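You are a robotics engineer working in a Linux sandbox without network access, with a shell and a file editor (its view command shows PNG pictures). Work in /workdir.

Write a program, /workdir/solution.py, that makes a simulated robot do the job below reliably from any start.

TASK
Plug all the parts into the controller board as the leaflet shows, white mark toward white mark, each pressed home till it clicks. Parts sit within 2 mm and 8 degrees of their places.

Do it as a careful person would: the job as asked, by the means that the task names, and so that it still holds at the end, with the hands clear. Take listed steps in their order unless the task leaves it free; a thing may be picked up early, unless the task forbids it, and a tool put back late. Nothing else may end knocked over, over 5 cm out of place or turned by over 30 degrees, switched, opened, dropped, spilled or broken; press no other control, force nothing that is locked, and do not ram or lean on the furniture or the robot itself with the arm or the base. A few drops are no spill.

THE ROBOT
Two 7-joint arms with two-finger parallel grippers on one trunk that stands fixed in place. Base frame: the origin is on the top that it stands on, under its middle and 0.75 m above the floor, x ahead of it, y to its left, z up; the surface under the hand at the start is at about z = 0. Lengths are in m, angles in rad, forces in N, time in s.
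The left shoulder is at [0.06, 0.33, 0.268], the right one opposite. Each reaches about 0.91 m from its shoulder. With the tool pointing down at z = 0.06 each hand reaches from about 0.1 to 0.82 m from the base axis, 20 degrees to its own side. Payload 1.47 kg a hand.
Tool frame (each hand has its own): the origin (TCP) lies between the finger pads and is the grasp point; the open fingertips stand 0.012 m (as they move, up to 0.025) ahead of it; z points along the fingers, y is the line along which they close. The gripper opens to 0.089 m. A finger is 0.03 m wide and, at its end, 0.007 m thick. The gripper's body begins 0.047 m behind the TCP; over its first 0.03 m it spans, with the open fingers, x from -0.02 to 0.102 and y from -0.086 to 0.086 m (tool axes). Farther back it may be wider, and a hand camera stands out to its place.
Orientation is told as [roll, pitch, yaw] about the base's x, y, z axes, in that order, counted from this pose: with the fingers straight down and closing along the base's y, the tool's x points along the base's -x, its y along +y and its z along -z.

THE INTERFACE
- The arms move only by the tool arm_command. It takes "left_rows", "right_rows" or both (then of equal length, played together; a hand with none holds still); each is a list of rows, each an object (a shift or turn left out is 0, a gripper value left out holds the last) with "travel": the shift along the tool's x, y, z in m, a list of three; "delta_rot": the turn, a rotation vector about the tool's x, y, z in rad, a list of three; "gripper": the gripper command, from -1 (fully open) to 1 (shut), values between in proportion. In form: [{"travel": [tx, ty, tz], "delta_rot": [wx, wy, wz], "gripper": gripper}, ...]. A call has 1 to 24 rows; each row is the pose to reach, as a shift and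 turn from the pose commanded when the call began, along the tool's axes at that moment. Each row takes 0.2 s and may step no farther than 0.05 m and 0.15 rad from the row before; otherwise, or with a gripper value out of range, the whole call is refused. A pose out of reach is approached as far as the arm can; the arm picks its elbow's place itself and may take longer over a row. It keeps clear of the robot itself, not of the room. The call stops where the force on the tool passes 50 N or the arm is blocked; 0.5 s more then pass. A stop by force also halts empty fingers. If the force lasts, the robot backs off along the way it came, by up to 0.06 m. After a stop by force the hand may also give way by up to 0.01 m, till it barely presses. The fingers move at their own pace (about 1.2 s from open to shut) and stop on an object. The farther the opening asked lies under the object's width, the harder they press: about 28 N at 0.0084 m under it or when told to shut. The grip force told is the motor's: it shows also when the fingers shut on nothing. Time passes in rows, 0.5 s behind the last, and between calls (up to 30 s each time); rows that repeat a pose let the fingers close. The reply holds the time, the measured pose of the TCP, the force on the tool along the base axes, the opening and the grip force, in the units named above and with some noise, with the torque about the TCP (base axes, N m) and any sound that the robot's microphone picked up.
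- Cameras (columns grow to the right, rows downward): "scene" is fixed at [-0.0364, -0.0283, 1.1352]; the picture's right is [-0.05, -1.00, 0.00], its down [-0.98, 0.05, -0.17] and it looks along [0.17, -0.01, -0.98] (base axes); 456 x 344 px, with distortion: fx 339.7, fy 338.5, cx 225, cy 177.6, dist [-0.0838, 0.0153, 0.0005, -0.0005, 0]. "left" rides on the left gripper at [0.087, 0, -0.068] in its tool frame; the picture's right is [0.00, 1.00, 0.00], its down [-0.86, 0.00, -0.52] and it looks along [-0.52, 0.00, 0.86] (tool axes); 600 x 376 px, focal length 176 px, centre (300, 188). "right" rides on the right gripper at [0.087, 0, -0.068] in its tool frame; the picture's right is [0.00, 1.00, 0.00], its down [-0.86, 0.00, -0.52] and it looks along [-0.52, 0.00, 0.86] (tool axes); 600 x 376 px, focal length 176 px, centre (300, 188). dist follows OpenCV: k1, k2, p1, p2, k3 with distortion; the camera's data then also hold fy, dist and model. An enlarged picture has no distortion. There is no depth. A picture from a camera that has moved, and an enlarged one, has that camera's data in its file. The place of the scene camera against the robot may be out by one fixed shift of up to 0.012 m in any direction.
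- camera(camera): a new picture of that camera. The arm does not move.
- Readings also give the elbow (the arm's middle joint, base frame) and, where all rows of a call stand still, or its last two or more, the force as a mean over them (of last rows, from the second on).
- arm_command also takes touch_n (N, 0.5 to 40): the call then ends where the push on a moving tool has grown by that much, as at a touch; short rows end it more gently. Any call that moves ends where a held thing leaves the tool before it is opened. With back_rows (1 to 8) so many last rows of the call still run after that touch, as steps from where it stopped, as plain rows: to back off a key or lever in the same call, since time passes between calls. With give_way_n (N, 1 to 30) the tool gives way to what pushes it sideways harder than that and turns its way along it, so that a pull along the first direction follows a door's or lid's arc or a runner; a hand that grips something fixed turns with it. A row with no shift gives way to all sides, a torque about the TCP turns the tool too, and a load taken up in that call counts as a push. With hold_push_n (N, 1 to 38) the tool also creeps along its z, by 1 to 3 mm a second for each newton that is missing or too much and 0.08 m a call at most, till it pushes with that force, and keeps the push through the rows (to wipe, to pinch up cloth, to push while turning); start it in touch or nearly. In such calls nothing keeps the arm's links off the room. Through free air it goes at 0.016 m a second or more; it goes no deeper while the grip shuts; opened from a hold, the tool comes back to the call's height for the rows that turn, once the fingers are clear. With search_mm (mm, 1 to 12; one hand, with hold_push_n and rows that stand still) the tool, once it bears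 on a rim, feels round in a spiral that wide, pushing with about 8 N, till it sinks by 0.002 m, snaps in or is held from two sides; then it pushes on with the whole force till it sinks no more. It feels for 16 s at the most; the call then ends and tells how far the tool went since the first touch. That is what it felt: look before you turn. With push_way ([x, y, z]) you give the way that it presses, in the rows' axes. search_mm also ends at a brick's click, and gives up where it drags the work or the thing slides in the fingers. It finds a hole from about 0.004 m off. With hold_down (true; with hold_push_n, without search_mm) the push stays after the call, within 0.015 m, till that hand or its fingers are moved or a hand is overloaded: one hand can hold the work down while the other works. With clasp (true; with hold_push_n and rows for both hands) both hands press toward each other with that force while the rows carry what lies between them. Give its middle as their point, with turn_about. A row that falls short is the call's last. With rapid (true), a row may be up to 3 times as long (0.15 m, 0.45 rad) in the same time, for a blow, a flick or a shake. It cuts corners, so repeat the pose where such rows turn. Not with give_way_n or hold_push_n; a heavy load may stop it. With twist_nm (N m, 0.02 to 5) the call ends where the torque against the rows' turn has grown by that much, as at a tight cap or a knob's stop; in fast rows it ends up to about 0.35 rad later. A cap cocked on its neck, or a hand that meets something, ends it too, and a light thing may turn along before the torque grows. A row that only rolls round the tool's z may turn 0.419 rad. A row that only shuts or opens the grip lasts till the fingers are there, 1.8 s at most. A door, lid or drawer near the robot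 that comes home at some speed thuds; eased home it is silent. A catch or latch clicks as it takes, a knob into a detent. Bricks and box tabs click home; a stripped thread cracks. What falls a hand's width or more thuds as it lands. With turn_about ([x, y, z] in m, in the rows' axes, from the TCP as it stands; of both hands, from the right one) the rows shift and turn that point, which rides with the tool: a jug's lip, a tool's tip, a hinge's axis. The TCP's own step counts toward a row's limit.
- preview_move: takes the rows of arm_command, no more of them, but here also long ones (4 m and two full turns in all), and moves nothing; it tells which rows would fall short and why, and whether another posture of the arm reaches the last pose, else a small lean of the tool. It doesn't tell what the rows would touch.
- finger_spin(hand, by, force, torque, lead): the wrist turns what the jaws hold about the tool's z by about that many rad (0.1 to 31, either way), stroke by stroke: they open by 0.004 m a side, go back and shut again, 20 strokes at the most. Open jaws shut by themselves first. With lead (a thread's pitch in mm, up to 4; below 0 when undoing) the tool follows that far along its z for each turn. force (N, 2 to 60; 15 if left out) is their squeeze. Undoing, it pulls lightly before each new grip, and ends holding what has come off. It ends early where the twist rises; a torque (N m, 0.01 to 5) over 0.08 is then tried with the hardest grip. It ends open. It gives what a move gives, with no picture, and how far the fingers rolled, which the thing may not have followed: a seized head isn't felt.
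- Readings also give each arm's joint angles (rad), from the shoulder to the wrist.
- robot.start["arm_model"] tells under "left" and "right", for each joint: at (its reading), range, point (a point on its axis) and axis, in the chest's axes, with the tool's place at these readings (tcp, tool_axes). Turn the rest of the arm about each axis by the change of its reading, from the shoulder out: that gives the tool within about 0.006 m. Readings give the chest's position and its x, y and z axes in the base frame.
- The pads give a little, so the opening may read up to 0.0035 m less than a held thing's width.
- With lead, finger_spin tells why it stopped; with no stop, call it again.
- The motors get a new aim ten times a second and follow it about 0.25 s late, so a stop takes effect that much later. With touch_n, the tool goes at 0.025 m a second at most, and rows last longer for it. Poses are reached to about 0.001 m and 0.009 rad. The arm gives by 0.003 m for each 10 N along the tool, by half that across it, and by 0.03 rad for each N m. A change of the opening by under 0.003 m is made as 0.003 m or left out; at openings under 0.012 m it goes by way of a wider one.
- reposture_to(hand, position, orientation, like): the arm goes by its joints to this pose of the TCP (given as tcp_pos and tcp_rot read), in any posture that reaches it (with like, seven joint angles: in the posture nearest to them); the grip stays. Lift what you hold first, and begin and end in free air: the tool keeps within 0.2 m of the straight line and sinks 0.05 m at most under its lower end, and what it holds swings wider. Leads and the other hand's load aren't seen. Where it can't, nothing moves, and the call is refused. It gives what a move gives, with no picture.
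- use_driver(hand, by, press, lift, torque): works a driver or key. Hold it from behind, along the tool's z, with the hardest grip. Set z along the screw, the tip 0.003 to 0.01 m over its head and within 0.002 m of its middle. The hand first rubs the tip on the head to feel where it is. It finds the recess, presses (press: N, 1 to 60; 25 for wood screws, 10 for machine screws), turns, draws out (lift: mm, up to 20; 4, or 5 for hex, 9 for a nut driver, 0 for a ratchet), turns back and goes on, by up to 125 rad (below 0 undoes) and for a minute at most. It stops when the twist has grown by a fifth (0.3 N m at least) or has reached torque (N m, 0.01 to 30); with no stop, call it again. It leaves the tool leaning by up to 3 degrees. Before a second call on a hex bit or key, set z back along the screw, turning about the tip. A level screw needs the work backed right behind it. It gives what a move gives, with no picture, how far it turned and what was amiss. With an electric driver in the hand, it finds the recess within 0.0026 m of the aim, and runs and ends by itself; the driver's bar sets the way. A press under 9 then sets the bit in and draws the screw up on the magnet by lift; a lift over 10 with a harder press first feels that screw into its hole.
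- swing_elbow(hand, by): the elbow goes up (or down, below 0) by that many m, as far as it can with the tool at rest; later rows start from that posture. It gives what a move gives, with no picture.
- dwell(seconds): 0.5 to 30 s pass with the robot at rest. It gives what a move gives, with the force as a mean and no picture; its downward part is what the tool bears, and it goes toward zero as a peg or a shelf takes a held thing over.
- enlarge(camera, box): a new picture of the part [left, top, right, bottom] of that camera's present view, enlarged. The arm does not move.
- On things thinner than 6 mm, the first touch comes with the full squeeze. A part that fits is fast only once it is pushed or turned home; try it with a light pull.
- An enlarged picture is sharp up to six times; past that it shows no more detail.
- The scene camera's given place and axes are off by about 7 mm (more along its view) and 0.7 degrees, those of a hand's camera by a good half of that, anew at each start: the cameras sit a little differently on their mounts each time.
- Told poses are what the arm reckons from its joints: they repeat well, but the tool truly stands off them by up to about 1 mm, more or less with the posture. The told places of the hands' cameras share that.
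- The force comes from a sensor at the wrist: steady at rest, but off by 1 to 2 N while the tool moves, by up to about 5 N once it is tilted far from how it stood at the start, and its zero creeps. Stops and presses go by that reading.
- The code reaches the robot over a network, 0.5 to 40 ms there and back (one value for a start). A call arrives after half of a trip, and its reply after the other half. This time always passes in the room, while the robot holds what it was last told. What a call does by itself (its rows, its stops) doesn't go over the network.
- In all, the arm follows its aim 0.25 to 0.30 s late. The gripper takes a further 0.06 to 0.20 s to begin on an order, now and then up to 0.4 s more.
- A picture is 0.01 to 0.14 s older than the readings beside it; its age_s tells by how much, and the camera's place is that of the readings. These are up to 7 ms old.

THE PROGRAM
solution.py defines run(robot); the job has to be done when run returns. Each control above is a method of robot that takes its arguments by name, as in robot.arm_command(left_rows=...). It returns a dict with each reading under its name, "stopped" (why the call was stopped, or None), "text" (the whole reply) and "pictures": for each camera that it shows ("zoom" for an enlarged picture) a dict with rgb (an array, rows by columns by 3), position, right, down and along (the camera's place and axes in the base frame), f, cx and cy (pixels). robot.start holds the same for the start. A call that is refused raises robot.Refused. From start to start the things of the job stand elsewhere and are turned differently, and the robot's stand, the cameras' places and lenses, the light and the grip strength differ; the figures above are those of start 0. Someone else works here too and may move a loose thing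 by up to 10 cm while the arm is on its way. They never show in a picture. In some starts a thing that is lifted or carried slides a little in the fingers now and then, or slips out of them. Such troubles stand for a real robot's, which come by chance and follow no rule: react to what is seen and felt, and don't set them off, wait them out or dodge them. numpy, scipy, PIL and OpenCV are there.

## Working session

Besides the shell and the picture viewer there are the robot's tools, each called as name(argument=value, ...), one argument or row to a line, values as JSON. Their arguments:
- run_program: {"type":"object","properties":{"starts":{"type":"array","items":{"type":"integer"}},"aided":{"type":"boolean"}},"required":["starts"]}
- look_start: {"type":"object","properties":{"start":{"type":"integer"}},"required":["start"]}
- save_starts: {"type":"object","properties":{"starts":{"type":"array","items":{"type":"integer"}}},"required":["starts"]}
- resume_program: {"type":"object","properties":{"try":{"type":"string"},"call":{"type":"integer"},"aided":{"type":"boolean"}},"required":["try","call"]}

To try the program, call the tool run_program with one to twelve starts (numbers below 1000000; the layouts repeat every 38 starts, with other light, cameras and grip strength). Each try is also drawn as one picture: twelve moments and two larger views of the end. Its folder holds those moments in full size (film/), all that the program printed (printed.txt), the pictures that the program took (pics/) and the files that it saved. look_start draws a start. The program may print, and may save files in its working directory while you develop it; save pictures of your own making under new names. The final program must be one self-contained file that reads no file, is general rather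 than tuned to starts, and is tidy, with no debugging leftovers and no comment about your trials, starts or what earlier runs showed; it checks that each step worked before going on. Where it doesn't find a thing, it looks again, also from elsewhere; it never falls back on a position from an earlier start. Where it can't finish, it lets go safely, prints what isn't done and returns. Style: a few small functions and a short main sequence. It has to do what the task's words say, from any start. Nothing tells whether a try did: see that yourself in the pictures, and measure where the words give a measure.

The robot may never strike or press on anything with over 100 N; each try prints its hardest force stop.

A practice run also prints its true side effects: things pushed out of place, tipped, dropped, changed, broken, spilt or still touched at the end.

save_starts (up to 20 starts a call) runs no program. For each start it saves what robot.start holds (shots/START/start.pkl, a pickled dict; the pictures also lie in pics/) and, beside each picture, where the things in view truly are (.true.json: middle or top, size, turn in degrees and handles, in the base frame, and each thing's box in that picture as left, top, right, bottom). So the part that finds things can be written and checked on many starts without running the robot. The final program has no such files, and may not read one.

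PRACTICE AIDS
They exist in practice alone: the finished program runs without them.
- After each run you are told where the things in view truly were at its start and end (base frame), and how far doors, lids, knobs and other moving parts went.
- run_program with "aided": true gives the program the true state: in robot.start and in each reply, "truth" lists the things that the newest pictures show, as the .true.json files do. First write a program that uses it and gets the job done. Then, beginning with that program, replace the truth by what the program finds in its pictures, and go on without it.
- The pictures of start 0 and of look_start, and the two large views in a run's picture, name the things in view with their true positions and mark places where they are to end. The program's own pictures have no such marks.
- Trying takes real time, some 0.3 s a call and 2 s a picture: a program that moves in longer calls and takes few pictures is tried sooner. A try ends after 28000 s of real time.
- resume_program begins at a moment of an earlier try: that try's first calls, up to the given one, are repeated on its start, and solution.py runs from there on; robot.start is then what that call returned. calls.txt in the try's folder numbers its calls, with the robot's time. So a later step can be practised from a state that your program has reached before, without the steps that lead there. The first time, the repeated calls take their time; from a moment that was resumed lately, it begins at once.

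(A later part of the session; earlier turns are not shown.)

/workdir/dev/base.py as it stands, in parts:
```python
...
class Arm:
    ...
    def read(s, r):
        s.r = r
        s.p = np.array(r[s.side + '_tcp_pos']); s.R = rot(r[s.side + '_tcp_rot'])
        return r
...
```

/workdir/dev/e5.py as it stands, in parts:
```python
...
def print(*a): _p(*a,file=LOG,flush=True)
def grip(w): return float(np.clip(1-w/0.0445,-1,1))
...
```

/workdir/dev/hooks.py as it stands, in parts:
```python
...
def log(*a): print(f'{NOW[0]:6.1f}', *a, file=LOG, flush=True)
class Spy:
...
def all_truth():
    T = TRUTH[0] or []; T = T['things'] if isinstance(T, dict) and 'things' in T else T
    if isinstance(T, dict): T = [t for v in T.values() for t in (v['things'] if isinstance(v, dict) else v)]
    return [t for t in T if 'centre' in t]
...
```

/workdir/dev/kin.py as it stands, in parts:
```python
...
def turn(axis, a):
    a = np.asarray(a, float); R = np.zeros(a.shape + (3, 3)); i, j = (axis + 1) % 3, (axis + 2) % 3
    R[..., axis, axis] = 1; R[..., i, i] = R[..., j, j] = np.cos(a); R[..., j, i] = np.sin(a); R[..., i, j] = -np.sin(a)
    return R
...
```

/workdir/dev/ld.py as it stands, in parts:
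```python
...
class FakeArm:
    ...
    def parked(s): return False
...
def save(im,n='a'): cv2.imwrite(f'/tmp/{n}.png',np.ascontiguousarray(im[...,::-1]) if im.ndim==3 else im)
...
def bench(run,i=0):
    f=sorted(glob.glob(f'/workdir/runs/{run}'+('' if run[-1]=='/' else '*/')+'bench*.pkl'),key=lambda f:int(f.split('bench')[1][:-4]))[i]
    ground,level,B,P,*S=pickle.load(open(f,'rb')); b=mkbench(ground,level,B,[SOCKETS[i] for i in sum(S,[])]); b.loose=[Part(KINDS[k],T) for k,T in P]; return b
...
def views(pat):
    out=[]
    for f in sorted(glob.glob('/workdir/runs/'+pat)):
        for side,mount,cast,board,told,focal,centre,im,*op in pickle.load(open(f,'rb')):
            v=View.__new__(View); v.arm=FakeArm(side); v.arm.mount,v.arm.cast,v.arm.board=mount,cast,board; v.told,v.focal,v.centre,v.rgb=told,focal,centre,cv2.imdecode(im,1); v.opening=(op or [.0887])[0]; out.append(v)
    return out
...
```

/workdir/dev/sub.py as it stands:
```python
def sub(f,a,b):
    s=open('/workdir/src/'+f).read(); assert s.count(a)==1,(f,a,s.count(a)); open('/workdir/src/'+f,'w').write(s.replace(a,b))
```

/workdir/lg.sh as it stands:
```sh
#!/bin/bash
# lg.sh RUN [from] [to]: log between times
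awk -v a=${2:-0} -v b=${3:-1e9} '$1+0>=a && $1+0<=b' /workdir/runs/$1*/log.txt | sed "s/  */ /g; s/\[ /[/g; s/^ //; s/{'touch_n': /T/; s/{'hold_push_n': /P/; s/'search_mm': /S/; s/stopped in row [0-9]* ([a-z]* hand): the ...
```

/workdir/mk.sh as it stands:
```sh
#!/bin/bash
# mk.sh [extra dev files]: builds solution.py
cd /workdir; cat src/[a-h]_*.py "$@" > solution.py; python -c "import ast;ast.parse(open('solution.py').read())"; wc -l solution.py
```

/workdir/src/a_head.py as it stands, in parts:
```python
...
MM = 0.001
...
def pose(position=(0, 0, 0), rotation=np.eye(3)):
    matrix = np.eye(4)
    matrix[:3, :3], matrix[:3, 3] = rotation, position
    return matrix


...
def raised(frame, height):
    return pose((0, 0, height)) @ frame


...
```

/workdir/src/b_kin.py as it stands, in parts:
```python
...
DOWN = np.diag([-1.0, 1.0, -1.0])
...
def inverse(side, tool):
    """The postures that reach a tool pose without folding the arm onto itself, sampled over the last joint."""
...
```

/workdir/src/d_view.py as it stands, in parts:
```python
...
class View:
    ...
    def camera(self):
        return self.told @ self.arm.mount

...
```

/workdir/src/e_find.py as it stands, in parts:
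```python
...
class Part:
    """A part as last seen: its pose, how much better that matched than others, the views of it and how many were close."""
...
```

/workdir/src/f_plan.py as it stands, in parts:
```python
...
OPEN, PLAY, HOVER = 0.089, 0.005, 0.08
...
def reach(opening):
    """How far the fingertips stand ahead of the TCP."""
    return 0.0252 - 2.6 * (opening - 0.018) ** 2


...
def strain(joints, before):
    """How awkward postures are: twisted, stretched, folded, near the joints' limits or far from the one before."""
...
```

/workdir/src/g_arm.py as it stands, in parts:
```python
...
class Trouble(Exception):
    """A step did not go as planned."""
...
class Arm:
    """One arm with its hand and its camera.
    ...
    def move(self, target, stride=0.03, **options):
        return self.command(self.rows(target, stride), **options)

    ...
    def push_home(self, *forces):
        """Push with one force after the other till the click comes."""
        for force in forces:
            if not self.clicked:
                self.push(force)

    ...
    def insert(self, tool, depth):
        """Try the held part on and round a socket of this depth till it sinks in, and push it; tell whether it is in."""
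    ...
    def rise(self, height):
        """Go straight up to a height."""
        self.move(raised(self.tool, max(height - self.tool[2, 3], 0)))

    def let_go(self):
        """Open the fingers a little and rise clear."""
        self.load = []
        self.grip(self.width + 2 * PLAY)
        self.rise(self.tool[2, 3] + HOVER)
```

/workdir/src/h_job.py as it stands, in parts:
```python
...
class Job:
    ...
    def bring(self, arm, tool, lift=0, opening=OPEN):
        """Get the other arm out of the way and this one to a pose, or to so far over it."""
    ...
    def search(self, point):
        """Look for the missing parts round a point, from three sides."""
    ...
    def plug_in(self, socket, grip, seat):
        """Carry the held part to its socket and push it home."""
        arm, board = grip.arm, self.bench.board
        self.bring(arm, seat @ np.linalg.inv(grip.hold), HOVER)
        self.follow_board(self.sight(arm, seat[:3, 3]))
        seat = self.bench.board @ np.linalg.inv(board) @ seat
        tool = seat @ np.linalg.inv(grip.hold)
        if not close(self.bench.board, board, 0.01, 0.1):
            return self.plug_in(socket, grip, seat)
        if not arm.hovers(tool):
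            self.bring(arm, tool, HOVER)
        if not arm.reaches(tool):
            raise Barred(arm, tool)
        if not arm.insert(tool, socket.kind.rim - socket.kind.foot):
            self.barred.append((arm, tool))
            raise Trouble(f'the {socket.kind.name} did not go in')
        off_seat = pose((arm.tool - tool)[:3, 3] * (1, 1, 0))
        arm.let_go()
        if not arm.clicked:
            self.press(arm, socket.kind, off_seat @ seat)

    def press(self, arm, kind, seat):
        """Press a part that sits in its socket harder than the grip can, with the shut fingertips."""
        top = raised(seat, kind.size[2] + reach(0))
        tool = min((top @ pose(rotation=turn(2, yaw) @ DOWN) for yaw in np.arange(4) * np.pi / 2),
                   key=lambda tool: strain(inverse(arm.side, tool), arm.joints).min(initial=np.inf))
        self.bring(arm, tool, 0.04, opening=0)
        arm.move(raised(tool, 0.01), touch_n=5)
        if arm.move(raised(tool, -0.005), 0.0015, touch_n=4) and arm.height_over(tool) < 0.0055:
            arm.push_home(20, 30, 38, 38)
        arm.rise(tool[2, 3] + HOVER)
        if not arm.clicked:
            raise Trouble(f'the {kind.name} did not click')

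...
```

```bash
cd /workdir && W=150 ./lg.sh 027_start9 1072 1125 | grep -v REFUSED; W=150 ./lg.sh 027_start9 1172 1226 | grep -v REFUSED; W=150 ./lg.sh 027_start32 1383 1440 | grep -v REFUSED; ls runs/027_start9 | head -20; cat runs/027_start9/printed.txt | tail -5
```

```text
1072.6 INSPECT v38 0.6s True capacitor [382.6 -163.6 22.9] tilt 0 dir 29 up z m 190 q [1.5] TRUE smoothing ca err [-0.4 1.4 -0.1] yaw -60.0 tilt 0
1072.6 PLAN 0.8s capacitor right c -1.0 w 21.8 ([388.5 -174.1 34.2] tilt -0 yaw -61) -> SEAT ([357.3 53.8 50.2] tilt -0 yaw -90)
1072.6 TAKE capacitor
1075.0 #552 r [388.2 -174.1 113.7] F [0.3 0.8 0.4] w 38.4 
1078.7 #553 r [388.2 -173.9 34.3] F [0.1 0.9 0.9] w 32.0 T7} 
1080.0 #554 r [388.2 -173.8 34.3] F [0. 1. 1.] w 22.0 
1081.2 #555 r [389. -174. 114.1] F [0.3 1.1 0.4] w 22.0 
1083.7 #556 rep r [357.1 54.1 130. ] F [0.3 0.3 0.3] w 22.0 [0.8 0.2 0.1 2.1 -0. 0.8 -0.6] 
1084.7 SIGHT v39 (4, array([0.2, 0.1, 0. ])) TRUE smoothing ca err [0.1 1.1 0.7] yaw -89.0 tilt 0
1084.7 HOME [357.6 54.2 50.3]
1088.2 #560 r [357.3 54.1 58. ] F [0.5 0.6 0.8] w 22.0 T5} 
1089.9 #562 r [357.4 54.2 58.1] F [0.2 0.5 0.7] w 22.0 T5} 
1091.6 #564 r [358. 52.8 58.1] F [0.2 0.3 0.3] w 22.0 T5} 
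1093.5 #565 r [357.7 54.8 52.1] F [0.2 0.3 1.2] w 22.0 T4} TOUCH 
1096.0 #566 r [357.7 54.6 52.1] F [0.2 0.1 7.7] w 22.0 P7} 
1098.6 #567 r [357.8 54.5 52. ] F [-1. 0.5 13.7] w 22.0 P14} 
1101.1 #568 r [357.5 54. 51.7] F [-0.4 -0.3 27. ] w 22.0 P27} 
1103.6 #569 r [357.4 54.2 51.9] F [-0.1 1.3 11. ] w 22.0 P11} 
1106.1 #570 r [357.3 54.3 51.9] F [2.2 2.4 2.7] w 22.0 P3} 
1107.5 #571 r [357.5 54.3 52. ] F [0.9 1.5 1.4] w 22.0 T4} TOUCH 
1108.7 #572 r [357.3 54.4 52. ] F [1.2 1.7 1.2] w 22.0 T4} TOUCH 
1108.7 INSERT True silent [-0.3 0.2 1.7]
1109.8 #573 r [357.1 53.5 50.7] F [0.4 0.7 0.9] w 31.6 
1111.0 #574 r [357. 53.5 131.5] F [0.2 0.3 0.5] w 31.6 
1111.0 PRESS top 81.25760000000001
1112.3 #575 r [357.8 54.3 131.3] F [0.3 0.5 1. ] w 0.0 
1113.5 #576 rep r [357.4 65.6 121.2] F [-0.1 0.9 1.1] w 0.0 [0.7 0.2 0.2 2.1 -0.1 0.8 -0.6] 
1115.2 #577 r [357.1 66.3 91.3] F [0.3 0.7 0.8] w 0.0 T5} 
1117.6 #578 r [357.4 66.6 81.6] F [0.4 0.5 1.2] w 0.0 T4} TOUCH 
1120.1 #579 r [357.6 66.7 81.3] F [-0.4 0.4 18.9] w 0.0 P20} 
1122.7 #580 r [357.1 66.7 80. ] F [0.8 1.1 28.9] w 0.0 P30} heard: snap
1123.8 #581 r [352.4 60.6 141.6] F [0.5 0.8 0.2] w 0.0 
1123.8 FILLED capacitor True
1123.8 PLAN 3.1s capacitor right c 7.5 w 21.8 ([275.6 -205.4 36.1] tilt 37 yaw -97) -> spot ([280.1 -102.4 38.1] tilt -53 yaw -7)
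1172.4 INSPECT v41 0.7s True capacitor [259.2 -98.7 22.9] tilt 0 dir 31 up z m 323 q [1.4] TRUE smoothing ca err [0.2 1.3 -0.1] yaw -58.0 tilt 0
1172.4 PLAN 1.0s capacitor left c -1.0 w 21.8 ([271.2 -98.4 34.2] tilt -0 yaw 1) -> SEAT ([368.1 4.9 50.2] tilt -0 yaw -30)
1172.4 TAKE capacitor
1175.6 #604 l [271. -98.3 114.7] F [-0.7 -0.1 0.4] w 31.6 
1179.3 #605 l [271.3 -98.2 33.8] F [-0.9 -0.1 0.8] w 31.6 T7} 
1180.6 #606 l [271.3 -98.2 33.8] F [-0.6 -0.1 0.7] w 22.0 
1181.9 #607 l [271.6 -98.6 114.4] F [-0.8 -0.1 0.6] w 22.0 
1184.4 #608 rep l [368.8 5.3 129.7] F [-1. -0.3 0.4] w 22.0 [0.6 0.1 0.2 2.3 -0. 0.8 -2.8] 
1185.4 SIGHT v42 (3, array([0.5, 1. , 0. ])) TRUE smoothing ca err [0.1 -0. 0.7] yaw -89.0 tilt 0
1185.4 HOME [368.7 5.9 49.8]
1188.9 #612 l [368.7 6.3 57.5] F [-0.8 -0.2 0.6] w 22.0 T5} 
1190.6 #614 l [368. 5.6 57.8] F [-0.8 -0.1 0.6] w 22.0 T5} 
1192.3 #616 l [369.5 5.7 56.5] F [-1. 0.1 0.8] w 22.0 T5} 
1193.8 #617 l [368.6 5.5 53.7] F [-1.2 -0.4 1.2] w 22.0 T4} TOUCH 
1196.3 #618 l [368.2 5. 51.5] F [-1.9 0.2 7. ] w 22.0 P7} 
1198.8 #619 l [368.2 5. 51.5] F [-0.7 -0.8 12.5] w 22.0 P14} 
1201.4 #620 l [368.4 4.9 51.4] F [-0.9 0.1 25.9] w 22.0 P27} 
1203.9 #621 l [368.1 5. 51.5] F [-2. 0.6 13.3] w 22.0 P11} 
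1206.4 #622 l [367.8 5.2 51.7] F [-0.7 -0.6 4. ] w 22.0 P3} 
1207.9 #623 l [368.2 5.1 51.7] F [-1.1 -0.5 4.4] w 22.0 T4} TOUCH 
1209.4 #624 l [367.7 5.2 51.8] F [-0.5 -0.6 3.6] w 22.0 T4} TOUCH 
1209.4 INSERT True silent [-1. -0.7 2. ]
1210.3 #625 l [367. 5.6 50. ] F [-1. -0.1 0.7] w 31.6 
1211.5 #626 l [367.6 5.5 130.3] F [-0.8 -0.4 0.7] w 31.6 
1211.5 PRESS top 81.25760000000001
1212.8 #627 l [367.9 5.4 130.4] F [-1. -0.4 0.6] w 0.0 
1214.5 #628 rep l [357.3 11. 120.8] F [-1.2 -0.2 0.8] w 0.0 [0.6 0. 0.2 2.3 -0. 0.8 -2.3] 
1216.2 #629 l [357. 11.3 91.9] F [-0.7 -0.3 1. ] w 0.0 T5} 
1218.9 #630 l [358.1 10.9 81. ] F [-1. 0.2 1.3] w 0.0 T4} TOUCH 
1221.4 #631 l [357.9 10.5 80.7] F [-1.8 0.8 20.9] w 0.0 P20} 
1223.9 #632 l [357.5 11. 79.4] F [-0.8 0.4 28.8] w 0.0 P30} heard: snap
1225.2 #633 l [352.6 16. 144.8] F [-0.8 -0.1 0.6] w 0.0 
1225.2 FILLED capacitor True
1225.2 PLAN 14.0s motor driver left c 18.1 w 22.6 ([251.8 473. 36.9] tilt 37 yaw 156) -> spot ([276.1 440.7 37.1] tilt 37 yaw -174)
1383.7 INSPECT v47 1.6s True capacitor [386.1 -149.3 22.9] tilt 0 dir 79 up z m 188 q [1.2 1.1 1. ] TRUE smoothing ca err [0.1 -1.3 -0.1] yaw -11.0 ti
1383.7 PLAN 1.0s capacitor right c -1.3 w 21.8 ([388.5 -137.5 34.2] tilt -0 yaw 79) -> SEAT ([375.7 2.6 50.2] tilt -0 yaw 0)
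1383.7 TAKE capacitor
1387.8 #724 r [388.2 -137.9 113.8] F [-0.1 -0.1 -0.3] w 31.2 stops so far: 1, the hardest at 50 N
1391.6 #725 r [388.8 -137.8 34.6] F [0.2 0. 0.1] w 31.2 T7} stops so far: 1, the hardest at 50 N
1393.0 #726 r [388.9 -137.7 34.7] F [0.4 -0.1 0.1] w 21.9 stops so far: 1, the hardest at 50 N
1394.2 #727 r [388. -136.9 113.6] F [0. -0.1 -0.5] w 21.9 stops so far: 1, the hardest at 50 N
1400.7 #728 rep r [375.9 2.7 131. ] F [-0.3 0. -0.6] w 21.9 [0.6 0.1 0.2 2.2 -0. 0.8 -2.3] stops so far: 1, the hardest at 50 N
1401.8 SIGHT v48 (5, array([0.1, 0.7, 0. ])) TRUE smoothing ca err [-1. -0.3 0.2] yaw -95.0 tilt 0
1401.8 HOME [375.7 3.3 50.7]
1405.4 #732 r [375. 3. 58.1] F [0. -0.1 -0.3] w 21.9 T5} stops so far: 1, the hardest at 50 N
1407.2 #734 r [376. 2.9 59.1] F [0. 0.1 -0.4] w 21.9 T5} stops so far: 1, the hardest at 50 N
1409.0 #736 r [374.9 4.2 58.2] F [0.3 -0.1 -0.3] w 21.9 T5} stops so far: 1, the hardest at 50 N
1410.7 #737 r [375.5 2.6 54.1] F [-0.2 0.2 0.4] w 21.9 T4} TOUCH | TOUCH 
1413.3 #738 r [374.8 2.7 51.6] F [-0.2 0.1 5.8] w 21.9 P7} stops so far: 1, the hardest at 50 N
1415.9 #739 r [374.9 2.7 51.6] F [-0.2 -1.7 15.1] w 21.9 P14} stops so far: 1, the hardest at 50 N
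1418.5 #740 r [375.2 2.6 51.4] F [1.3 0.8 25.8] w 21.9 P27} stops so far: 1, the hardest at 50 N
1421.1 #741 r [375. 2.4 51.7] F [-0.6 0. 11.4] w 21.9 P11} stops so far: 1, the hardest at 50 N
1423.7 #742 r [374.5 1.8 52.4] F [0.8 -1. 5.4] w 21.9 P3} stops so far: 1, the hardest at 50 N
1425.2 #743 r [374.9 1.9 52. ] F [-0.9 -0.4 3.1] w 21.9 T4} TOUCH | TOUCH 
1426.5 #744 r [374.2 1.9 52.2] F [0.3 0.3 3.1] w 21.9 T4} TOUCH | TOUCH 
1426.5 INSERT True silent [-1.5 -1.4 1.5]
1427.7 #745 r [374. 1.8 50.9] F [-0.4 0.1 0.1] w 31.5 stops so far: 1, the hardest at 50 N
1428.9 #746 r [373.7 1.2 131. ] F [-0.1 0. -0.4] w 31.5 stops so far: 1, the hardest at 50 N
1428.9 PRESS top 81.25760000000001
1430.4 #747 r [374. 1.2 131.1] F [0.3 0. -0.3] w 0.0 stops so far: 1, the hardest at 50 N
1431.8 #748 rep r [362. 2.2 120.8] F [-0.2 -0.3 0.4] w 0.0 [0.7 0.1 0.2 2.3 -0. 0.8 -2.3] stops so far: 1, the hardest at 50 N
1433.6 #749 r [362.3 1.5 91.8] F [0. 0. 0.4] w 0.0 T5} stops so far: 1, the hardest at 50 N
1436.1 #750 r [362.7 1.9 81.3] F [0.1 -0.2 0.4] w 0.0 T4} TOUCH | TOUCH 
1438.7 #751 r [363. 2.3 79.8] F [-0.1 -1.3 19.8] w 0.0 P20} heard: snap | stops so far: 1, the hardest at 50 N
1439.9 #752 r [359.1 -1.2 149.3] F [0. 0.2 0.2] w 0.0 stops so far: 1, the hardest at 50 N
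1439.9 FILLED capacitor True
1439.9 PLAN 11.2s motor driver right c 13.4 w 16.0 ([334.4 372.5 33.1] tilt -56 yaw -133) -> spot ([330.1 -161.9 38.6] tilt 38 yaw -163)
bench1714.pkl
bench63.pkl
calls.txt
film.png
log.txt
printed.txt
search298.pkl
solution.py
state298.pkl
survey1714.pkl
survey63.pkl
v001_part.pkl
v002_part.pkl
v003_part.pkl
v004_part.pkl
v005_board.pkl
v006_part.pkl
v007_part.pkl
v008_part.pkl
v009_board.pkl
a part has slipped out of the fingers
the display was not gripped
the display is not where it seemed to be
```

```bash
cd /workdir && sed -n 545,556p runs/027_start9/calls.txt | cut -c1-200; grep CAL runs/027_start9/log.txt; cat dev/ld.py; head -40 dev/ins.py
```

```text
545 1066.1 s arm_command
546 1068.7 s reposture_to
547 1069.9 s reposture_to
548 1071.6 s arm_command
549 1072.6 s dwell
550 1072.6 s enlarge
551 1074.1 s preview_move
552 1075.0 s arm_command
553 1078.7 s arm_command
554 1080.0 s arm_command
555 1081.2 s arm_command
556 1083.7 s reposture_to
  24.9 CAL left [-0.2 -0.3  0.4] [-2.3 -0.7 -6.1] [330.7 122.   17. ]
  54.0 CAL right [-1.3 -0.7 -8.3] [1.7 1.8 0.2] [329.9 120.6  17. ]
import glob,pickle,sys,json,time
for f in sorted(glob.glob('/workdir/src/[a-h]_*.py')): exec(compile(open(f).read(),f,'exec'))
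np.set_printoptions(precision=2,suppress=True,linewidth=170)
class FakeArm:
    def __init__(s,side): s.side,s.mount,s.board,s.width=side,np.eye(4),None,.0887; s.joints=np.array([0,0,0,2,0,1.2,0.])
    def hovers(s,t): return False
    def parked(s): return False
def load(n):
    A={s:FakeArm(s) for s in SIDES}
    V=[View(A[s],p,cv2.imdecode(im,1)) for s,p,im in pickle.load(open(sorted(glob.glob(f'/workdir/runs/01[01]_start{n}/out.pkl'))[-1],'rb'))]
    return A,V
def truth(n):
    T={}
    for c in ['scene','left','right']:
        for t in json.load(open(f'/workdir/shots/{n}/pics/000_{c}.true.json'))['things']: T[(t['name'],tuple(t['centre']))]=t
    return list(T.values())
def save(im,n='a'): cv2.imwrite(f'/tmp/{n}.png',np.ascontiguousarray(im[...,::-1]) if im.ndim==3 else im)
def cal(n,pr=False):
    A,V=load(n)
    for k,s in enumerate(SIDES):
        W=V[5*k:5*k+5]; b=find_board(W[0],find_marks(W[0],.2)); c=0; A[s].board=calibrate(A[s],W,raised(b,BOARD_TOP-b[2,3]))
        if pr:
            M=[match_marks(v,find_marks(v,.08),A[s].board) for v in W]
            print(n,s,c,[len(m[1]) for m in M],np.array([np.abs(mark_errors([m],A[s].board)).mean()*.2 for m in M if len(m[1])]),A[s].mount[:3,3]*1000,rotvec(A[s].mount[:3,:3])*1000,A[s].board[:2,3]*1000,round(np.degrees(rotvec(A[s].board[:3,:3])[2]),2))
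    return A,[V[i] for i in (0,4,5,9)]
def warp(v,P):
    uv=v.project(P).astype('f4'); return cv2.remap(v.rgb,uv[...,0],uv[...,1],cv2.INTER_LINEAR)
NAMES={'plug-in relay':RELAY,'smoothing capacitor':CAPACITOR,'two-way terminal plug':PLUGS[0],'three-way terminal plug':PLUGS[1],'four-way terminal plug':PLUGS[2],'yellow plug-in fuse':FUSES[0],'red plug-in fuse':FUSES[1],'motor driver module':DRIVER,'processor module':PROCESSOR,'plug-in buzzer':BUZZER,'display module':DISPLAY,'orange pointer knob':KNOB}
def desc(p):
    T=p.pose; up=T[2,2]>.7; d=T[:3,0] if up else T[:3,2]
    return f"{p.kind.name[:9]:9} {(p.middle()*1e3).round(1)} tilt {np.degrees(np.arccos(np.clip(T[2,2],-1,1))):.0f} dir {np.degrees(np.arctan2(d[1],d[0])):.0f} up {'xyz'[np.abs(T[2,:3]).argmax()]} m {p.margin:.0f}"
def overlay(v,p,r=.04,g=.0004):
    m=p.middle(); P=Patch(v,m,g,Known(pose((9,9,0)),[]),(2*r,2*r)); im=v.sample(sheet(P.corner,P.shape,g)).copy(); c=np.zeros(P.shape,'u1'); d,w=P.draw(p.kind,p.pose); c[w[1:]]=d
    e=(c!=np.roll(c,1,0))|(c!=np.roll(c,1,1)); im[e]=im[e]//2+(127,0,127); return im[::-1,::-1]
KINDS={s.kind.name:s.kind for s in SOCKETS}
def mkbench(ground,level,B,S):
    if isinstance(ground,tuple): return Bench(*(np.round(g.astype('f4'),4) for g in ground),level,B,S)
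    tall=(ground>.0095)&(np.abs(ground-.017)>1e-4)&(np.arange(1000)[:,None]>400)
    return Bench(ground*~tall,ground*tall,level,B,S)
def bench(run,i=0):
    f=sorted(glob.glob(f'/workdir/runs/{run}'+('' if run[-1]=='/' else '*/')+'bench*.pkl'),key=lambda f:int(f.split('bench')[1][:-4]))[i]
    ground,level,B,P,*S=pickle.load(open(f,'rb')); b=mkbench(ground,level,B,[SOCKETS[i] for i in sum(S,[])]); b.loose=[Part(KINDS[k],T) for k,T in P]; return b
def TP(p,tilt,yaw): return pose(np.array(p)*MM,turn(2,np.radians(yaw))@turn(1,-np.radians(tilt))@DOWN)
def arm_at(side,q,w=.089,board=None):
    a=Arm.__new__(Arm); a.side=side; a.joints=np.array(q,float); a.tool=pose(*forward(side,a.joints)[2:]); a.width=w; a.load=np.zeros((0,3)); g=a.sign=SIDES[side]; a.home=viewpoint((0.2,0.6*g,0.47),0.6*g,0.2); a.board=board; return a
def views(pat):
    out=[]
    for f in sorted(glob.glob('/workdir/runs/'+pat)):
        for side,mount,cast,board,told,focal,centre,im,*op in pickle.load(open(f,'rb')):
            v=View.__new__(View); v.arm=FakeArm(side); v.arm.mount,v.arm.cast,v.arm.board=mount,cast,board; v.told,v.focal,v.centre,v.rgb=told,focal,centre,cv2.imdecode(im,1); v.opening=(op or [.0887])[0]; out.append(v)
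    return out
def getbench(n):
    if glob.glob(f'/workdir/runs/017_start{n}/bench*'): return bench(f'017_start{n}/')
    ground,level,B,P=pickle.load(open(f'/tmp/bench{n}.pkl','rb')); b=mkbench(ground,level,B,[]); b.loose=[Part(list(NAMES.values())[k],T) for k,T in P]; return b
def compare(n,b,tol=3):
    T=[t for t in truth(n%38) if t['name'] in NAMES]; seen=set()
    for p in b.loose:
        t=min(T,key=lambda t:np.linalg.norm(t['centre']-p.middle())); e=(p.middle()-t['centre'])*1e3
        if np.linalg.norm(e)<20: seen.add(id(t))
        if np.linalg.norm(e)<20 and (NAMES[t['name']] is not p.kind or np.linalg.norm(e)>tol): print(' ',n,desc(p),'|',t['name'],e.round(1),t['yaw'],t['tilt'])
    for t in T:
        if id(t) not in seen and not any(np.linalg.norm(np.subtract(t['centre'],u['centre']))<.01 for u in T if id(u) in seen): print(' ',n,'MISSED',t['name'],t['centre'],t['yaw'],t['tilt'])
import re, sys, glob, numpy as np
np.set_printoptions(precision=1, suppress=True)
def vec(s): return np.array([float(x) for x in s.replace(',', ' ').split()])
def parse(path):
    L = open(path).read().split('\n'); out = []; cur = None; kind = None; side=None
    for l in L:
        if 'TAKE' in l: kind = l.split('TAKE ')[1]
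        m = re.search(r'SIGHT.*TRUE (.*) err \[(.*)\] yaw (\S+) tilt (\S+)', l)
        if m: err = (vec(m[2]), float(m[3]), m[4])
        m = re.search(r'^\s*(\S+) HOME \[(.*)\]', l)
        if m: cur = dict(t=float(m[1]), kind=kind, home=vec(m[2]), err=err, ev=[], res=None, press=None, pev=[]); out.append(cur); continue
        if cur is None: continue
        m = re.search(r'#(\d+) arm (\w) \[(.*?)\] F \[(.*?)\] w (\S+) (\{.*?\})?(.*)', l)
        if m:
            e = dict(n=int(m[1]), side=m[2], p=vec(m[3]), F=vec(m[4]), w=float(m[5]), o=m[6] or '', txt=m[7], t=float(l.split()[0]))
            if cur['res'] is None: cur['ev'].append(e)
            elif cur['press'] is not None: cur['pev'].append(e)
        m = re.search(r'INSERT (\w+) (\w+)', l)
        if m: cur['res'] = m[1][0] + m[2][0]
        m = re.search(r'PRESS top (\S+)', l)
        if m: cur['press'] = float(m[1])
        if 'FILLED' in l or '!! advance' in l: cur = None
    return out
def line(c):
    s = f"{c['t']:5.0f} {c['kind'][:7]:7} {c['ev'][0]['side']} e{c['err'][0][2]:4.1f} y{c['err'][1]:4.0f}"
    for e in c['ev']:
        d = e['p'] - c['home']
        if "'touch_n': 4" in e['o'] and ' T' not in s: s += f" T{d[2]:4.1f}"
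        elif 'search' in e['o']: s += f" S({d[0]:.1f},{d[1]:.1f},{d[2]:.1f})" + ('k' if 'sank' in e['txt'] else '') + ('!' if 'snap' in e['txt'] else '')
        elif 'hold_push' in e['o']: s += f" P{d[2]:.1f} F({e['F'][0]:.0f},{e['F'][1]:.0f})" + ('!' if 'snap' in e['txt'] else '')
        elif "'touch_n': 4" in e['o']: s += f" c{d[0]:.1f}" + ('*' if 'as much' in e['txt'] else '')
    s += f" {c['res']}"
    for e in c['pev']:
        if 'touch' in e['o']: s += f" | t{e['p'][2] - c['press']:.1f}"
        if 'hold_push' in e['o']: s += f" p{e['p'][2] - c['press']:.1f}" + ('!' if 'snap' in e['txt'] else '')
    return s
if __name__ == '__main__':
    for a in sys.argv[1:]:
        for p in glob.glob(f'runs/{a}/log.txt'):
            print(p)
```

```bash
cd /workdir && python - <<'E'
exec(open('dev/sub.py').read())
sub('h_job.py', '''            self.press(arm, socket.kind, off_seat @ seat)

    def press(self, arm, kind, seat):
        """Press a part that sits in its socket harder than the grip can, with the shut fingertips."""
        top = raised(seat, kind.size[2] + reach(0))
        tool = min((top @ pose(rotation=turn(2, yaw) @ DOWN) for yaw in np.arange(4) * np.pi / 2),
                   key=lambda tool: strain(inverse(arm.side, tool), arm.joints).min(initial=np.inf))
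        self.bring(arm, tool, 0.04, opening=0)
        arm.move(raised(tool, 0.01), touch_n=5)
''', '''            self.press(Part(socket.kind, off_seat @ seat))

    def poise(self, part):
        """Bring the shut fingertips of the handier arm over a part; give that arm and its pose when they touch."""
        def effort(way):
            arm, tool = way
            return strain(inverse(arm.side, tool), arm.joints).min(initial=np.inf) + 5 * arm.parked()

        top = raised(part.pose, part.kind.size[2] + reach(0))
        tools = [top @ pose(rotation=turn(2, yaw) @ DOWN) for yaw in np.arange(4) * np.pi / 2]
        for arm, tool in sorted(product(self.arms, tools), key=effort):
            with suppress(Barred):
                self.bring(arm, tool, 0.04, opening=0)
                return arm, tool
        raise Trouble(f'the {part.kind.name} is out of reach of the fingertips')

    def press(self, part):
        """Press a part that sits in its socket harder than the grip can, with the shut fingertips."""
        self.bench.loose.append(part)
        arm, tool = self.poise(part)
        self.bench.loose.remove(part)
        arm.move(raised(tool, 0.01), touch_n=5)
''')
sub('h_job.py', "raise Trouble(f'the {kind.name} did not click')", "raise Trouble(f'the {part.kind.name} did not click')")
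E
cat > dev/x7.py <<'E'
def run(robot):
    spy = Spy(robot)
    rep = spy.camera(camera='right'); spy.start = dict(robot.start); spy.start['pictures'] = rep['pictures']
    d = spy.dwell(seconds=0.5); spy.start.update({k: v for k, v in d.items() if k != 'pictures'})
    arm = Arm(spy, 'right')
    seat = np.array([.3576, .0662, .038])
    def state(tag):
        spy.camera(camera='right')
        T = [t for t in all_truth() if 'capac' in t['name']]
        t = min(T, key=lambda t: np.linalg.norm(t['centre'] - arm.tool[:3, 3])) if T else {}
        log('STATE', tag, 'tool yaw %.1f' % np.degrees(np.arctan2(-arm.tool[0, 1], arm.tool[1, 1])), 'lean', np.degrees(arm.tool[:2, 2]), t.get('centre'), t.get('yaw'), t.get('tilt'))
    cmd = Arm.command
    def command(self, rows, **o):
        r = cmd(self, rows, **o); state(str({k: v for k, v in o.items() if k in ('touch_n', 'hold_push_n')})); return r
    Arm.command = command
    def TP(p, yaw): return pose(np.array(p) * MM, turn(2, np.radians(yaw)) @ DOWN)
    def at(yaw, off=12): return TP((357.6, 66.2, 50.3), yaw) @ pose((-off * MM, 0, 0))
    def take(tool):
        arm.move(raised(tool, HOVER)); arm.grip(.0318); arm.move(tool, touch_n=7); arm.grip(0)
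    tool = TP((388.5, -174.1, 34.2), -61)
    take(tool); arm.move(raised(tool, 0.12))
    log('at', at(-90)[:3, 3] * 1e3)
    arm.move(raised(at(-90), 0.1)); arm.move(raised(at(-90), HOVER))
    arm.insert(at(-90), 0.004); arm.let_go()
    for yaw in (-30, -60):
        if arm.clicked: break
        take(raised(at(yaw), .0015)); arm.move(raised(at(yaw), 0.04)); arm.insert(at(yaw), 0.004); arm.let_go()
    if not arm.clicked:
        arm.grip(0); tool = TP((357.6, 66.2, 81.3), -90)
        arm.move(raised(tool, .04)); arm.move(raised(tool, 0.01), touch_n=5); arm.move(raised(tool, -0.005), 0.0015, touch_n=4); arm.push_home(20, 30, 38, 38); arm.rise(.14)
    log('TWIST')
    take(raised(at(-90, 0), .003))
    for yaw in (-85, -80, -90, -100):
        arm.move(raised(at(yaw, 0), .003), twist_nm=0.5); r = spy.dwell(seconds=.5); log('torque', r['right_ft_torque'], [(t['name'], t['centre'], t['yaw']) for t in all_truth() if 'board' in t['name']])
    arm.let_go()
E
./mk.sh dev/hooks.py dev/x7.py
```

```text
1720 solution.py
```

resume_program(
  try="027_start9",
  call=550,
  aided=true,
)

```text
start 9: the program ran to its end; ended at 1209 s after 158 calls; force stops 0; side effects: none; picture: runs/028_start9/film.png
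truly, at the start (base frame, m): plug-in relay middle [0.373, 0.323, 0.016], turned 12.0 degrees; plug-in relay middle [0.33, 0.335, 0.022], turned -90.0 degrees; plug-in relay middle [0.409, -0.218, 0.016], turned -116.0 degrees; smoothing capacitor middle [0.413, -0.07, 0.016], turned 127.0 degrees; smoothing capacitor middle [0.273, -0.222, 0.016], turned 174.0 degrees; two-way terminal plug middle [0.452, 0.445, 0.013], turned -104.0 degrees; three-way terminal plug middle [0.36, 0.523, 0.013], turned -5.0 degrees; four-way terminal plug middle [0.485, -0.216, 0.008], turned 88.0 degrees; yellow plug-in fuse middle [0.296, -0.1, 0.01], turned 108.0 degrees; red plug-in fuse middle [0.144, -0.2, 0.005], turned 146.0 degrees; motor driver module middle [0.341, 0.592, 0.008], turned 27.0 degrees; motor driver module middle [0.248, 0.476, 0.013], turned -114.0 degrees; processor module middle [0.115, -0.014, 0.008], turned 66.0 degrees; plug-in buzzer middle [0.294, -0.171, 0.015], turned -124.0 degrees; orange pointer knob middle [0.411, 0.391, 0.014], turned 180.0 degrees; controller leaflet middle [0.612, -0.126, 0.133], turned -91.0 degrees
truly, at the end (base frame, m): plug-in relay middle [0.356, 0.18, 0.038], turned -89.0 degrees; plug-in relay middle [0.356, 0.23, 0.038], turned -90.0 degrees; plug-in relay middle [0.356, 0.13, 0.038], turned -90.0 degrees; smoothing capacitor middle [0.358, 0.065, 0.038], turned -82.0 degrees; smoothing capacitor middle [0.268, -0.222, 0.016], turned 174.0 degrees; two-way terminal plug middle [0.412, 0.23, 0.033], turned -90.0 degrees; three-way terminal plug middle [0.412, 0.18, 0.033], turned -90.0 degrees; four-way terminal plug middle [0.412, 0.125, 0.033], turned -89.0 degrees; yellow plug-in fuse middle [0.412, 0.062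, 0.036], turned 90.0 degrees; red plug-in fuse middle [0.412, 0.008, 0.036], turned 91.0 degrees; motor driver module middle [0.341, 0.592, 0.008], turned 27.0 degrees; motor driver module middle [0.248, 0.475, 0.013], turned -115.0 degrees; processor module middle [0.115, -0.014, 0.008], turned 66.0 degrees; plug-in buzzer middle [0.294, -0.171, 0.015], turned -124.0 degrees; display module middle [0.127, 0.228, 0.009], turned 110.0 degrees; orange pointer knob middle [0.11, -0.116, 0.009], turned 54.0 degrees
```

```bash
cd /workdir; W=150 ./lg.sh 028_start9 | grep -v REFUSED | grep -E "STATE|INSERT|TWIST|torque|snap|pop|twist" | cut -c1-150
```

```text
1074.6 STATE {} tool yaw -61.2 lean [-0.2 -0.1] [0.383, -0.165, 0.023] -60.0 0
1076.1 STATE {} tool yaw -61.2 lean [-0.3 -0.1] [0.383, -0.165, 0.023] -60.0 0
1079.9 STATE T7} tool yaw -60.9 lean [-0.2 0. ] [0.383, -0.165, 0.023] -60.0 0
1081.4 STATE {} tool yaw -60.8 lean [-0.1 -0. ] [0.384, -0.165, 0.023] -60.0 0
1082.9 STATE {} tool yaw -61.3 lean [0. 0.2] [0.383, -0.167, 0.144] -61.0 0
1085.1 STATE {} tool yaw -89.5 lean [0.2 0.1] [0.357, 0.065, 0.139] -89.0 0
1085.8 STATE {} tool yaw -90.0 lean [-0.1 -0.2] [0.357, 0.064, 0.119] -85.0 0
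1089.2 STATE T5} tool yaw -90.5 lean [-0. -0.1] [0.358, 0.064, 0.048] -85.0 0
1090.9 STATE T5} tool yaw -90.0 lean [0.3 0.2] [0.358, 0.064, 0.048] -85.0 0
1092.7 STATE T5} tool yaw -90.0 lean [-0.1 -0.2] [0.358, 0.064, 0.047] -85.0 0
1094.7 STATE T4} tool yaw -89.9 lean [0. 0.] [0.358, 0.065, 0.041] -85.0 0
1097.2 STATE P7} tool yaw -89.9 lean [-0. 0.1] [0.358, 0.065, 0.041] -85.0 0
1099.7 STATE P14} tool yaw -89.9 lean [0.1 0.7] [0.358, 0.065, 0.041] -85.0 1
1102.2 STATE P27} tool yaw -89.9 lean [0.1 1.3] [0.358, 0.065, 0.041] -85.0 1
1104.8 STATE P11} tool yaw -89.7 lean [0.2 0.8] [0.358, 0.065, 0.041] -84.0 1
1107.3 STATE P3} tool yaw -89.8 lean [1. 0.1] [0.357, 0.065, 0.041] -85.0 1
1108.9 STATE T4} tool yaw -89.7 lean [0.7 0.1] [0.358, 0.065, 0.041] -84.0 1
1110.3 STATE T4} tool yaw -89.7 lean [1. 0.5] [0.357, 0.065, 0.041] -84.0 1
1110.3 INSERT True silent [-0.4 0.5 2. ]
1111.4 STATE {} tool yaw -89.7 lean [1.4 0.1] [0.358, 0.065, 0.039] -83.0 0
1112.6 STATE {} tool yaw -89.7 lean [1.4 0.2] [0.358, 0.065, 0.039] -83.0 0
1115.3 STATE {} tool yaw -29.9 lean [-0.1 0.1] [0.358, 0.065, 0.039] -83.0 0
1116.0 STATE {} tool yaw -30.0 lean [-0. 0.] [0.358, 0.065, 0.039] -83.0 0
1119.8 STATE T7} tool yaw -30.0 lean [-0. 0.] [0.358, 0.065, 0.039] -83.0 0
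1120.9 STATE {} tool yaw -30.0 lean [-0.2 -0. ] [0.358, 0.066, 0.039] -82.0 0
1121.8 STATE {} tool yaw -30.0 lean [-0.1 0.1] [0.358, 0.066, 0.077] -82.0 0
1123.6 STATE T5} tool yaw -30.0 lean [0.5 0.1] [0.359, 0.066, 0.045] -82.0 1
1125.3 STATE T5} tool yaw -30.0 lean [-0.2 -0. ] [0.359, 0.066, 0.046] -82.0 0
1127.1 STATE T5} tool yaw -30.0 lean [-0.2 -0. ] [0.358, 0.066, 0.045] -82.0 0
1128.4 STATE T4} tool yaw -30.0 lean [-0.2 -0. ] [0.358, 0.065, 0.042] -82.0 0
1131.0 STATE P7} tool yaw -30.0 lean [-0.1 0.1] [0.358, 0.065, 0.039] -82.0 0
1133.5 STATE P14} tool yaw -30.0 lean [-0.1 0.2] [0.358, 0.065, 0.039] -82.0 0
1136.0 STATE P27} tool yaw -30.0 lean [-0.4 0.4] [0.358, 0.065, 0.039] -82.0 0
1138.6 STATE P11} tool yaw -30.2 lean [0.1 0.4] [0.358, 0.065, 0.039] -82.0 0
1141.1 STATE P3} tool yaw -30.3 lean [0.3 -0. ] [0.357, 0.065, 0.039] -82.0 1
1142.6 STATE T4} tool yaw -30.1 lean [0.1 0.2] [0.358, 0.065, 0.039] -82.0 0
1144.1 STATE T4} tool yaw -30.2 lean [0.4 0.4] [0.357, 0.065, 0.039] -82.0 1
1144.1 INSERT True silent [-0.9 -1.1 2. ]
1145.2 STATE {} tool yaw -30.2 lean [0.7 0. ] [0.358, 0.065, 0.039] -81.0 0
1146.4 STATE {} tool yaw -30.2 lean [0.7 0. ] [0.358, 0.065, 0.039] -81.0 0
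1148.1 STATE {} tool yaw -60.3 lean [-0.2 0.1] [0.358, 0.065, 0.039] -81.0 0
1148.8 STATE {} tool yaw -60.2 lean [-0.2 0.1] [0.358, 0.065, 0.039] -81.0 0
1152.5 STATE T7} tool yaw -60.2 lean [-0.2 0.1] [0.358, 0.065, 0.039] -81.0 0
1153.9 STATE {} tool yaw -60.2 lean [-0.2 0.1] [0.358, 0.065, 0.039] -82.0 0
1154.8 STATE {} tool yaw -59.7 lean [0.1 -0.2] [0.357, 0.066, 0.077] -81.0 0
1156.8 STATE T5} tool yaw -60.2 lean [-0.3 0. ] [0.358, 0.065, 0.045] -82.0 0
1158.5 STATE T5} tool yaw -59.7 lean [0.1 -0.3] [0.357, 0.066, 0.045] -81.0 0
1160.2 STATE T5} tool yaw -60.2 lean [-0.2 0.1] [0.358, 0.067, 0.045] -82.0 0
1161.7 STATE T4} tool yaw -60.2 lean [-0.2 0.1] [0.358, 0.066, 0.043] -82.0 0
1164.2 STATE P7} tool yaw -60.2 lean [-0. 0.5] [0.357, 0.065, 0.039] -82.0 0
1166.7 STATE P14} tool yaw -60.2 lean [-0.1 0.7] [0.357, 0.065, 0.039] -82.0 1
1169.2 STATE P27} tool yaw -60.1 lean [-0.4 1.2] [0.357, 0.065, 0.039] -81.0 1
1171.8 STATE P11} tool yaw -60.3 lean [0.2 0.8] [0.357, 0.065, 0.039] -82.0 1
1174.3 STATE P3} tool yaw -60.5 lean [1.3 1. ] [0.357, 0.065, 0.04] -82.0 2
1175.7 STATE T4} tool yaw -60.2 lean [1.4 0.7] [0.358, 0.065, 0.04] -82.0 2
1177.0 STATE T4} tool yaw -60.3 lean [1.5 0.9] [0.357, 0.065, 0.04] -82.0 2
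1177.0 INSERT True silent [-1.1 -1.4 2.1]
1177.9 STATE {} tool yaw -60.3 lean [1.5 0.9] [0.358, 0.065, 0.039] -82.0 0
1179.1 STATE {} tool yaw -60.3 lean [1.5 1. ] [0.358, 0.065, 0.039] -82.0 0
1180.4 STATE {} tool yaw -60.3 lean [1.5 1. ] [0.358, 0.065, 0.039] -82.0 0
1182.1 STATE {} tool yaw -90.4 lean [-0.1 -0.1] [0.358, 0.065, 0.039] -82.0 0
1183.9 STATE T5} tool yaw -89.7 lean [-0.1 -0.1] [0.358, 0.065, 0.039] -82.0 0
1186.3 STATE T4} tool yaw -89.8 lean [0.2 0.2] [0.358, 0.065, 0.039] -82.0 0
1188.8 STATE P20} tool yaw -89.8 lean [0.1 -0.3] [0.358, 0.065, 0.039] -82.0 0
1191.3 #131 r [358.5 67. 80. ] F [0.8 1.3 29.3] w 0.0 P30} heard: snap
1191.3 STATE P30} tool yaw -89.8 lean [0.2 -0.2] [0.358, 0.065, 0.038] -82.0 0
1192.4 STATE {} tool yaw -89.9 lean [-1. -1.4] [0.358, 0.065, 0.038] -82.0 0
1192.4 TWIST
1193.2 STATE {} tool yaw -90.3 lean [0.1 -0.3] [0.358, 0.065, 0.038] -82.0 0
1194.5 STATE {} tool yaw -90.3 lean [0.1 -0.3] [0.358, 0.065, 0.038] -82.0 0
1198.2 STATE T7} tool yaw -89.8 lean [-0.1 0.3] [0.358, 0.065, 0.038] -82.0 0
1199.5 STATE {} tool yaw -89.8 lean [-0.1 0.4] [0.358, 0.065, 0.038] -82.0 0
1200.3 STATE {} tool yaw -85.8 lean [0.2 -0.2] [0.358, 0.065, 0.038] -82.0 0
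1201.3 torque [0.01, 0.16, -0.36] []
1202.2 STATE {} tool yaw -79.7 lean [0.1 -0. ] [0.358, 0.065, 0.038] -82.0 0
1203.2 torque [-0.02, 0.03, -0.28] []
1204.1 STATE {} tool yaw -88.8 lean [-0.1 -0.2] [0.358, 0.065, 0.038] -82.0 0
1205.2 torque [-0.09, 0.09, 0.18] []
1206.1 STATE {} tool yaw -100.1 lean [0. 0.2] [0.358, 0.065, 0.038] -82.0 0
1207.1 torque [-0.13, 0.09, 0.25] [('controller board', [0.33, 0.12, 0.02], -90.0)]
1208.0 STATE {} tool yaw -100.7 lean [0. 0.2] [0.358, 0.065, 0.038] -82.0 0
1209.1 STATE {} tool yaw -100.7 lean [0. 0.2] [0.358, 0.065, 0.038] -82.0 0
```

```bash
cd /workdir && grep -h -E "SIGHT.*TRUE (smoo|orange)" runs/02[4-7]*/log.txt | sed 's/.*TRUE//' | awk '{print $1, $(NF-2)}' | sort | uniq -c; grep -E "SIGHT.*TRUE orange" runs/027_start9/log.txt; cat > /tmp/t.py <<'E'
exec(open('/workdir/dev/ld.py').read())
import re
ims=[views('027_start9/v039_board.pkl')[0].rgb, views('027_start32/v048_board.pkl')[0].rgb]
for l in open('/workdir/runs/027_start9/log.txt'):
    if m:=re.search(r'SIGHT v(\d+).*TRUE orange',l): ims.append(views(f'027_start9/v{int(m[1]):03}_board.pkl')[0].rgb)
print([i.shape for i in ims])
save(np.vstack([np.hstack(ims[:2]),np.hstack(ims[2:4])]))
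E
timeout 100 python /tmp/t.py
```

```text
      1 orange -13.0
      1 orange -143.0
      1 orange -88.0
      9 orange -89.0
     16 orange -90.0
      6 orange -91.0
      1 orange -97.0
      1 orange 135.0
      1 orange 154.0
      1 orange 71.0
      1 orange 74.0
      1 smoothing -87.0
      2 smoothing -88.0
     28 smoothing -89.0
     29 smoothing -90.0
      5 smoothing -91.0
      1 smoothing -92.0
      1 smoothing -95.0
1586.7 SIGHT v57 (9, array([0.9, 1.5, 0. ])) TRUE orange point err [-1.3 -0.6  0.8] yaw -90.0 tilt 0
[(376, 600, 3), (376, 600, 3), (376, 600, 3)]Traceback (most recent call last):
  File "/tmp/t.py", line 7, in <module>
    save(np.vstack([np.hstack(ims[:2]),np.hstack(ims[2:4])]))
         ~~~~~~~~~^^^^^^^^^^^^^^^^^^^^^^^^^^^^^^^^^^^^^^^^^^
    return _nx.concatenate(arrs, 0, dtype=dtype, casting=casting)
           ~~~~~~~~~~~~~~~^^^^^^^^^^^^^^^^^^^^^^^^^^^^^^^^^^^^^^^
ValueError: all the input array dimensions except for the concatenation axis must match exactly, but along dimension 1, the array at index 0 has size 1200 and the array at index 1 has size 600
```

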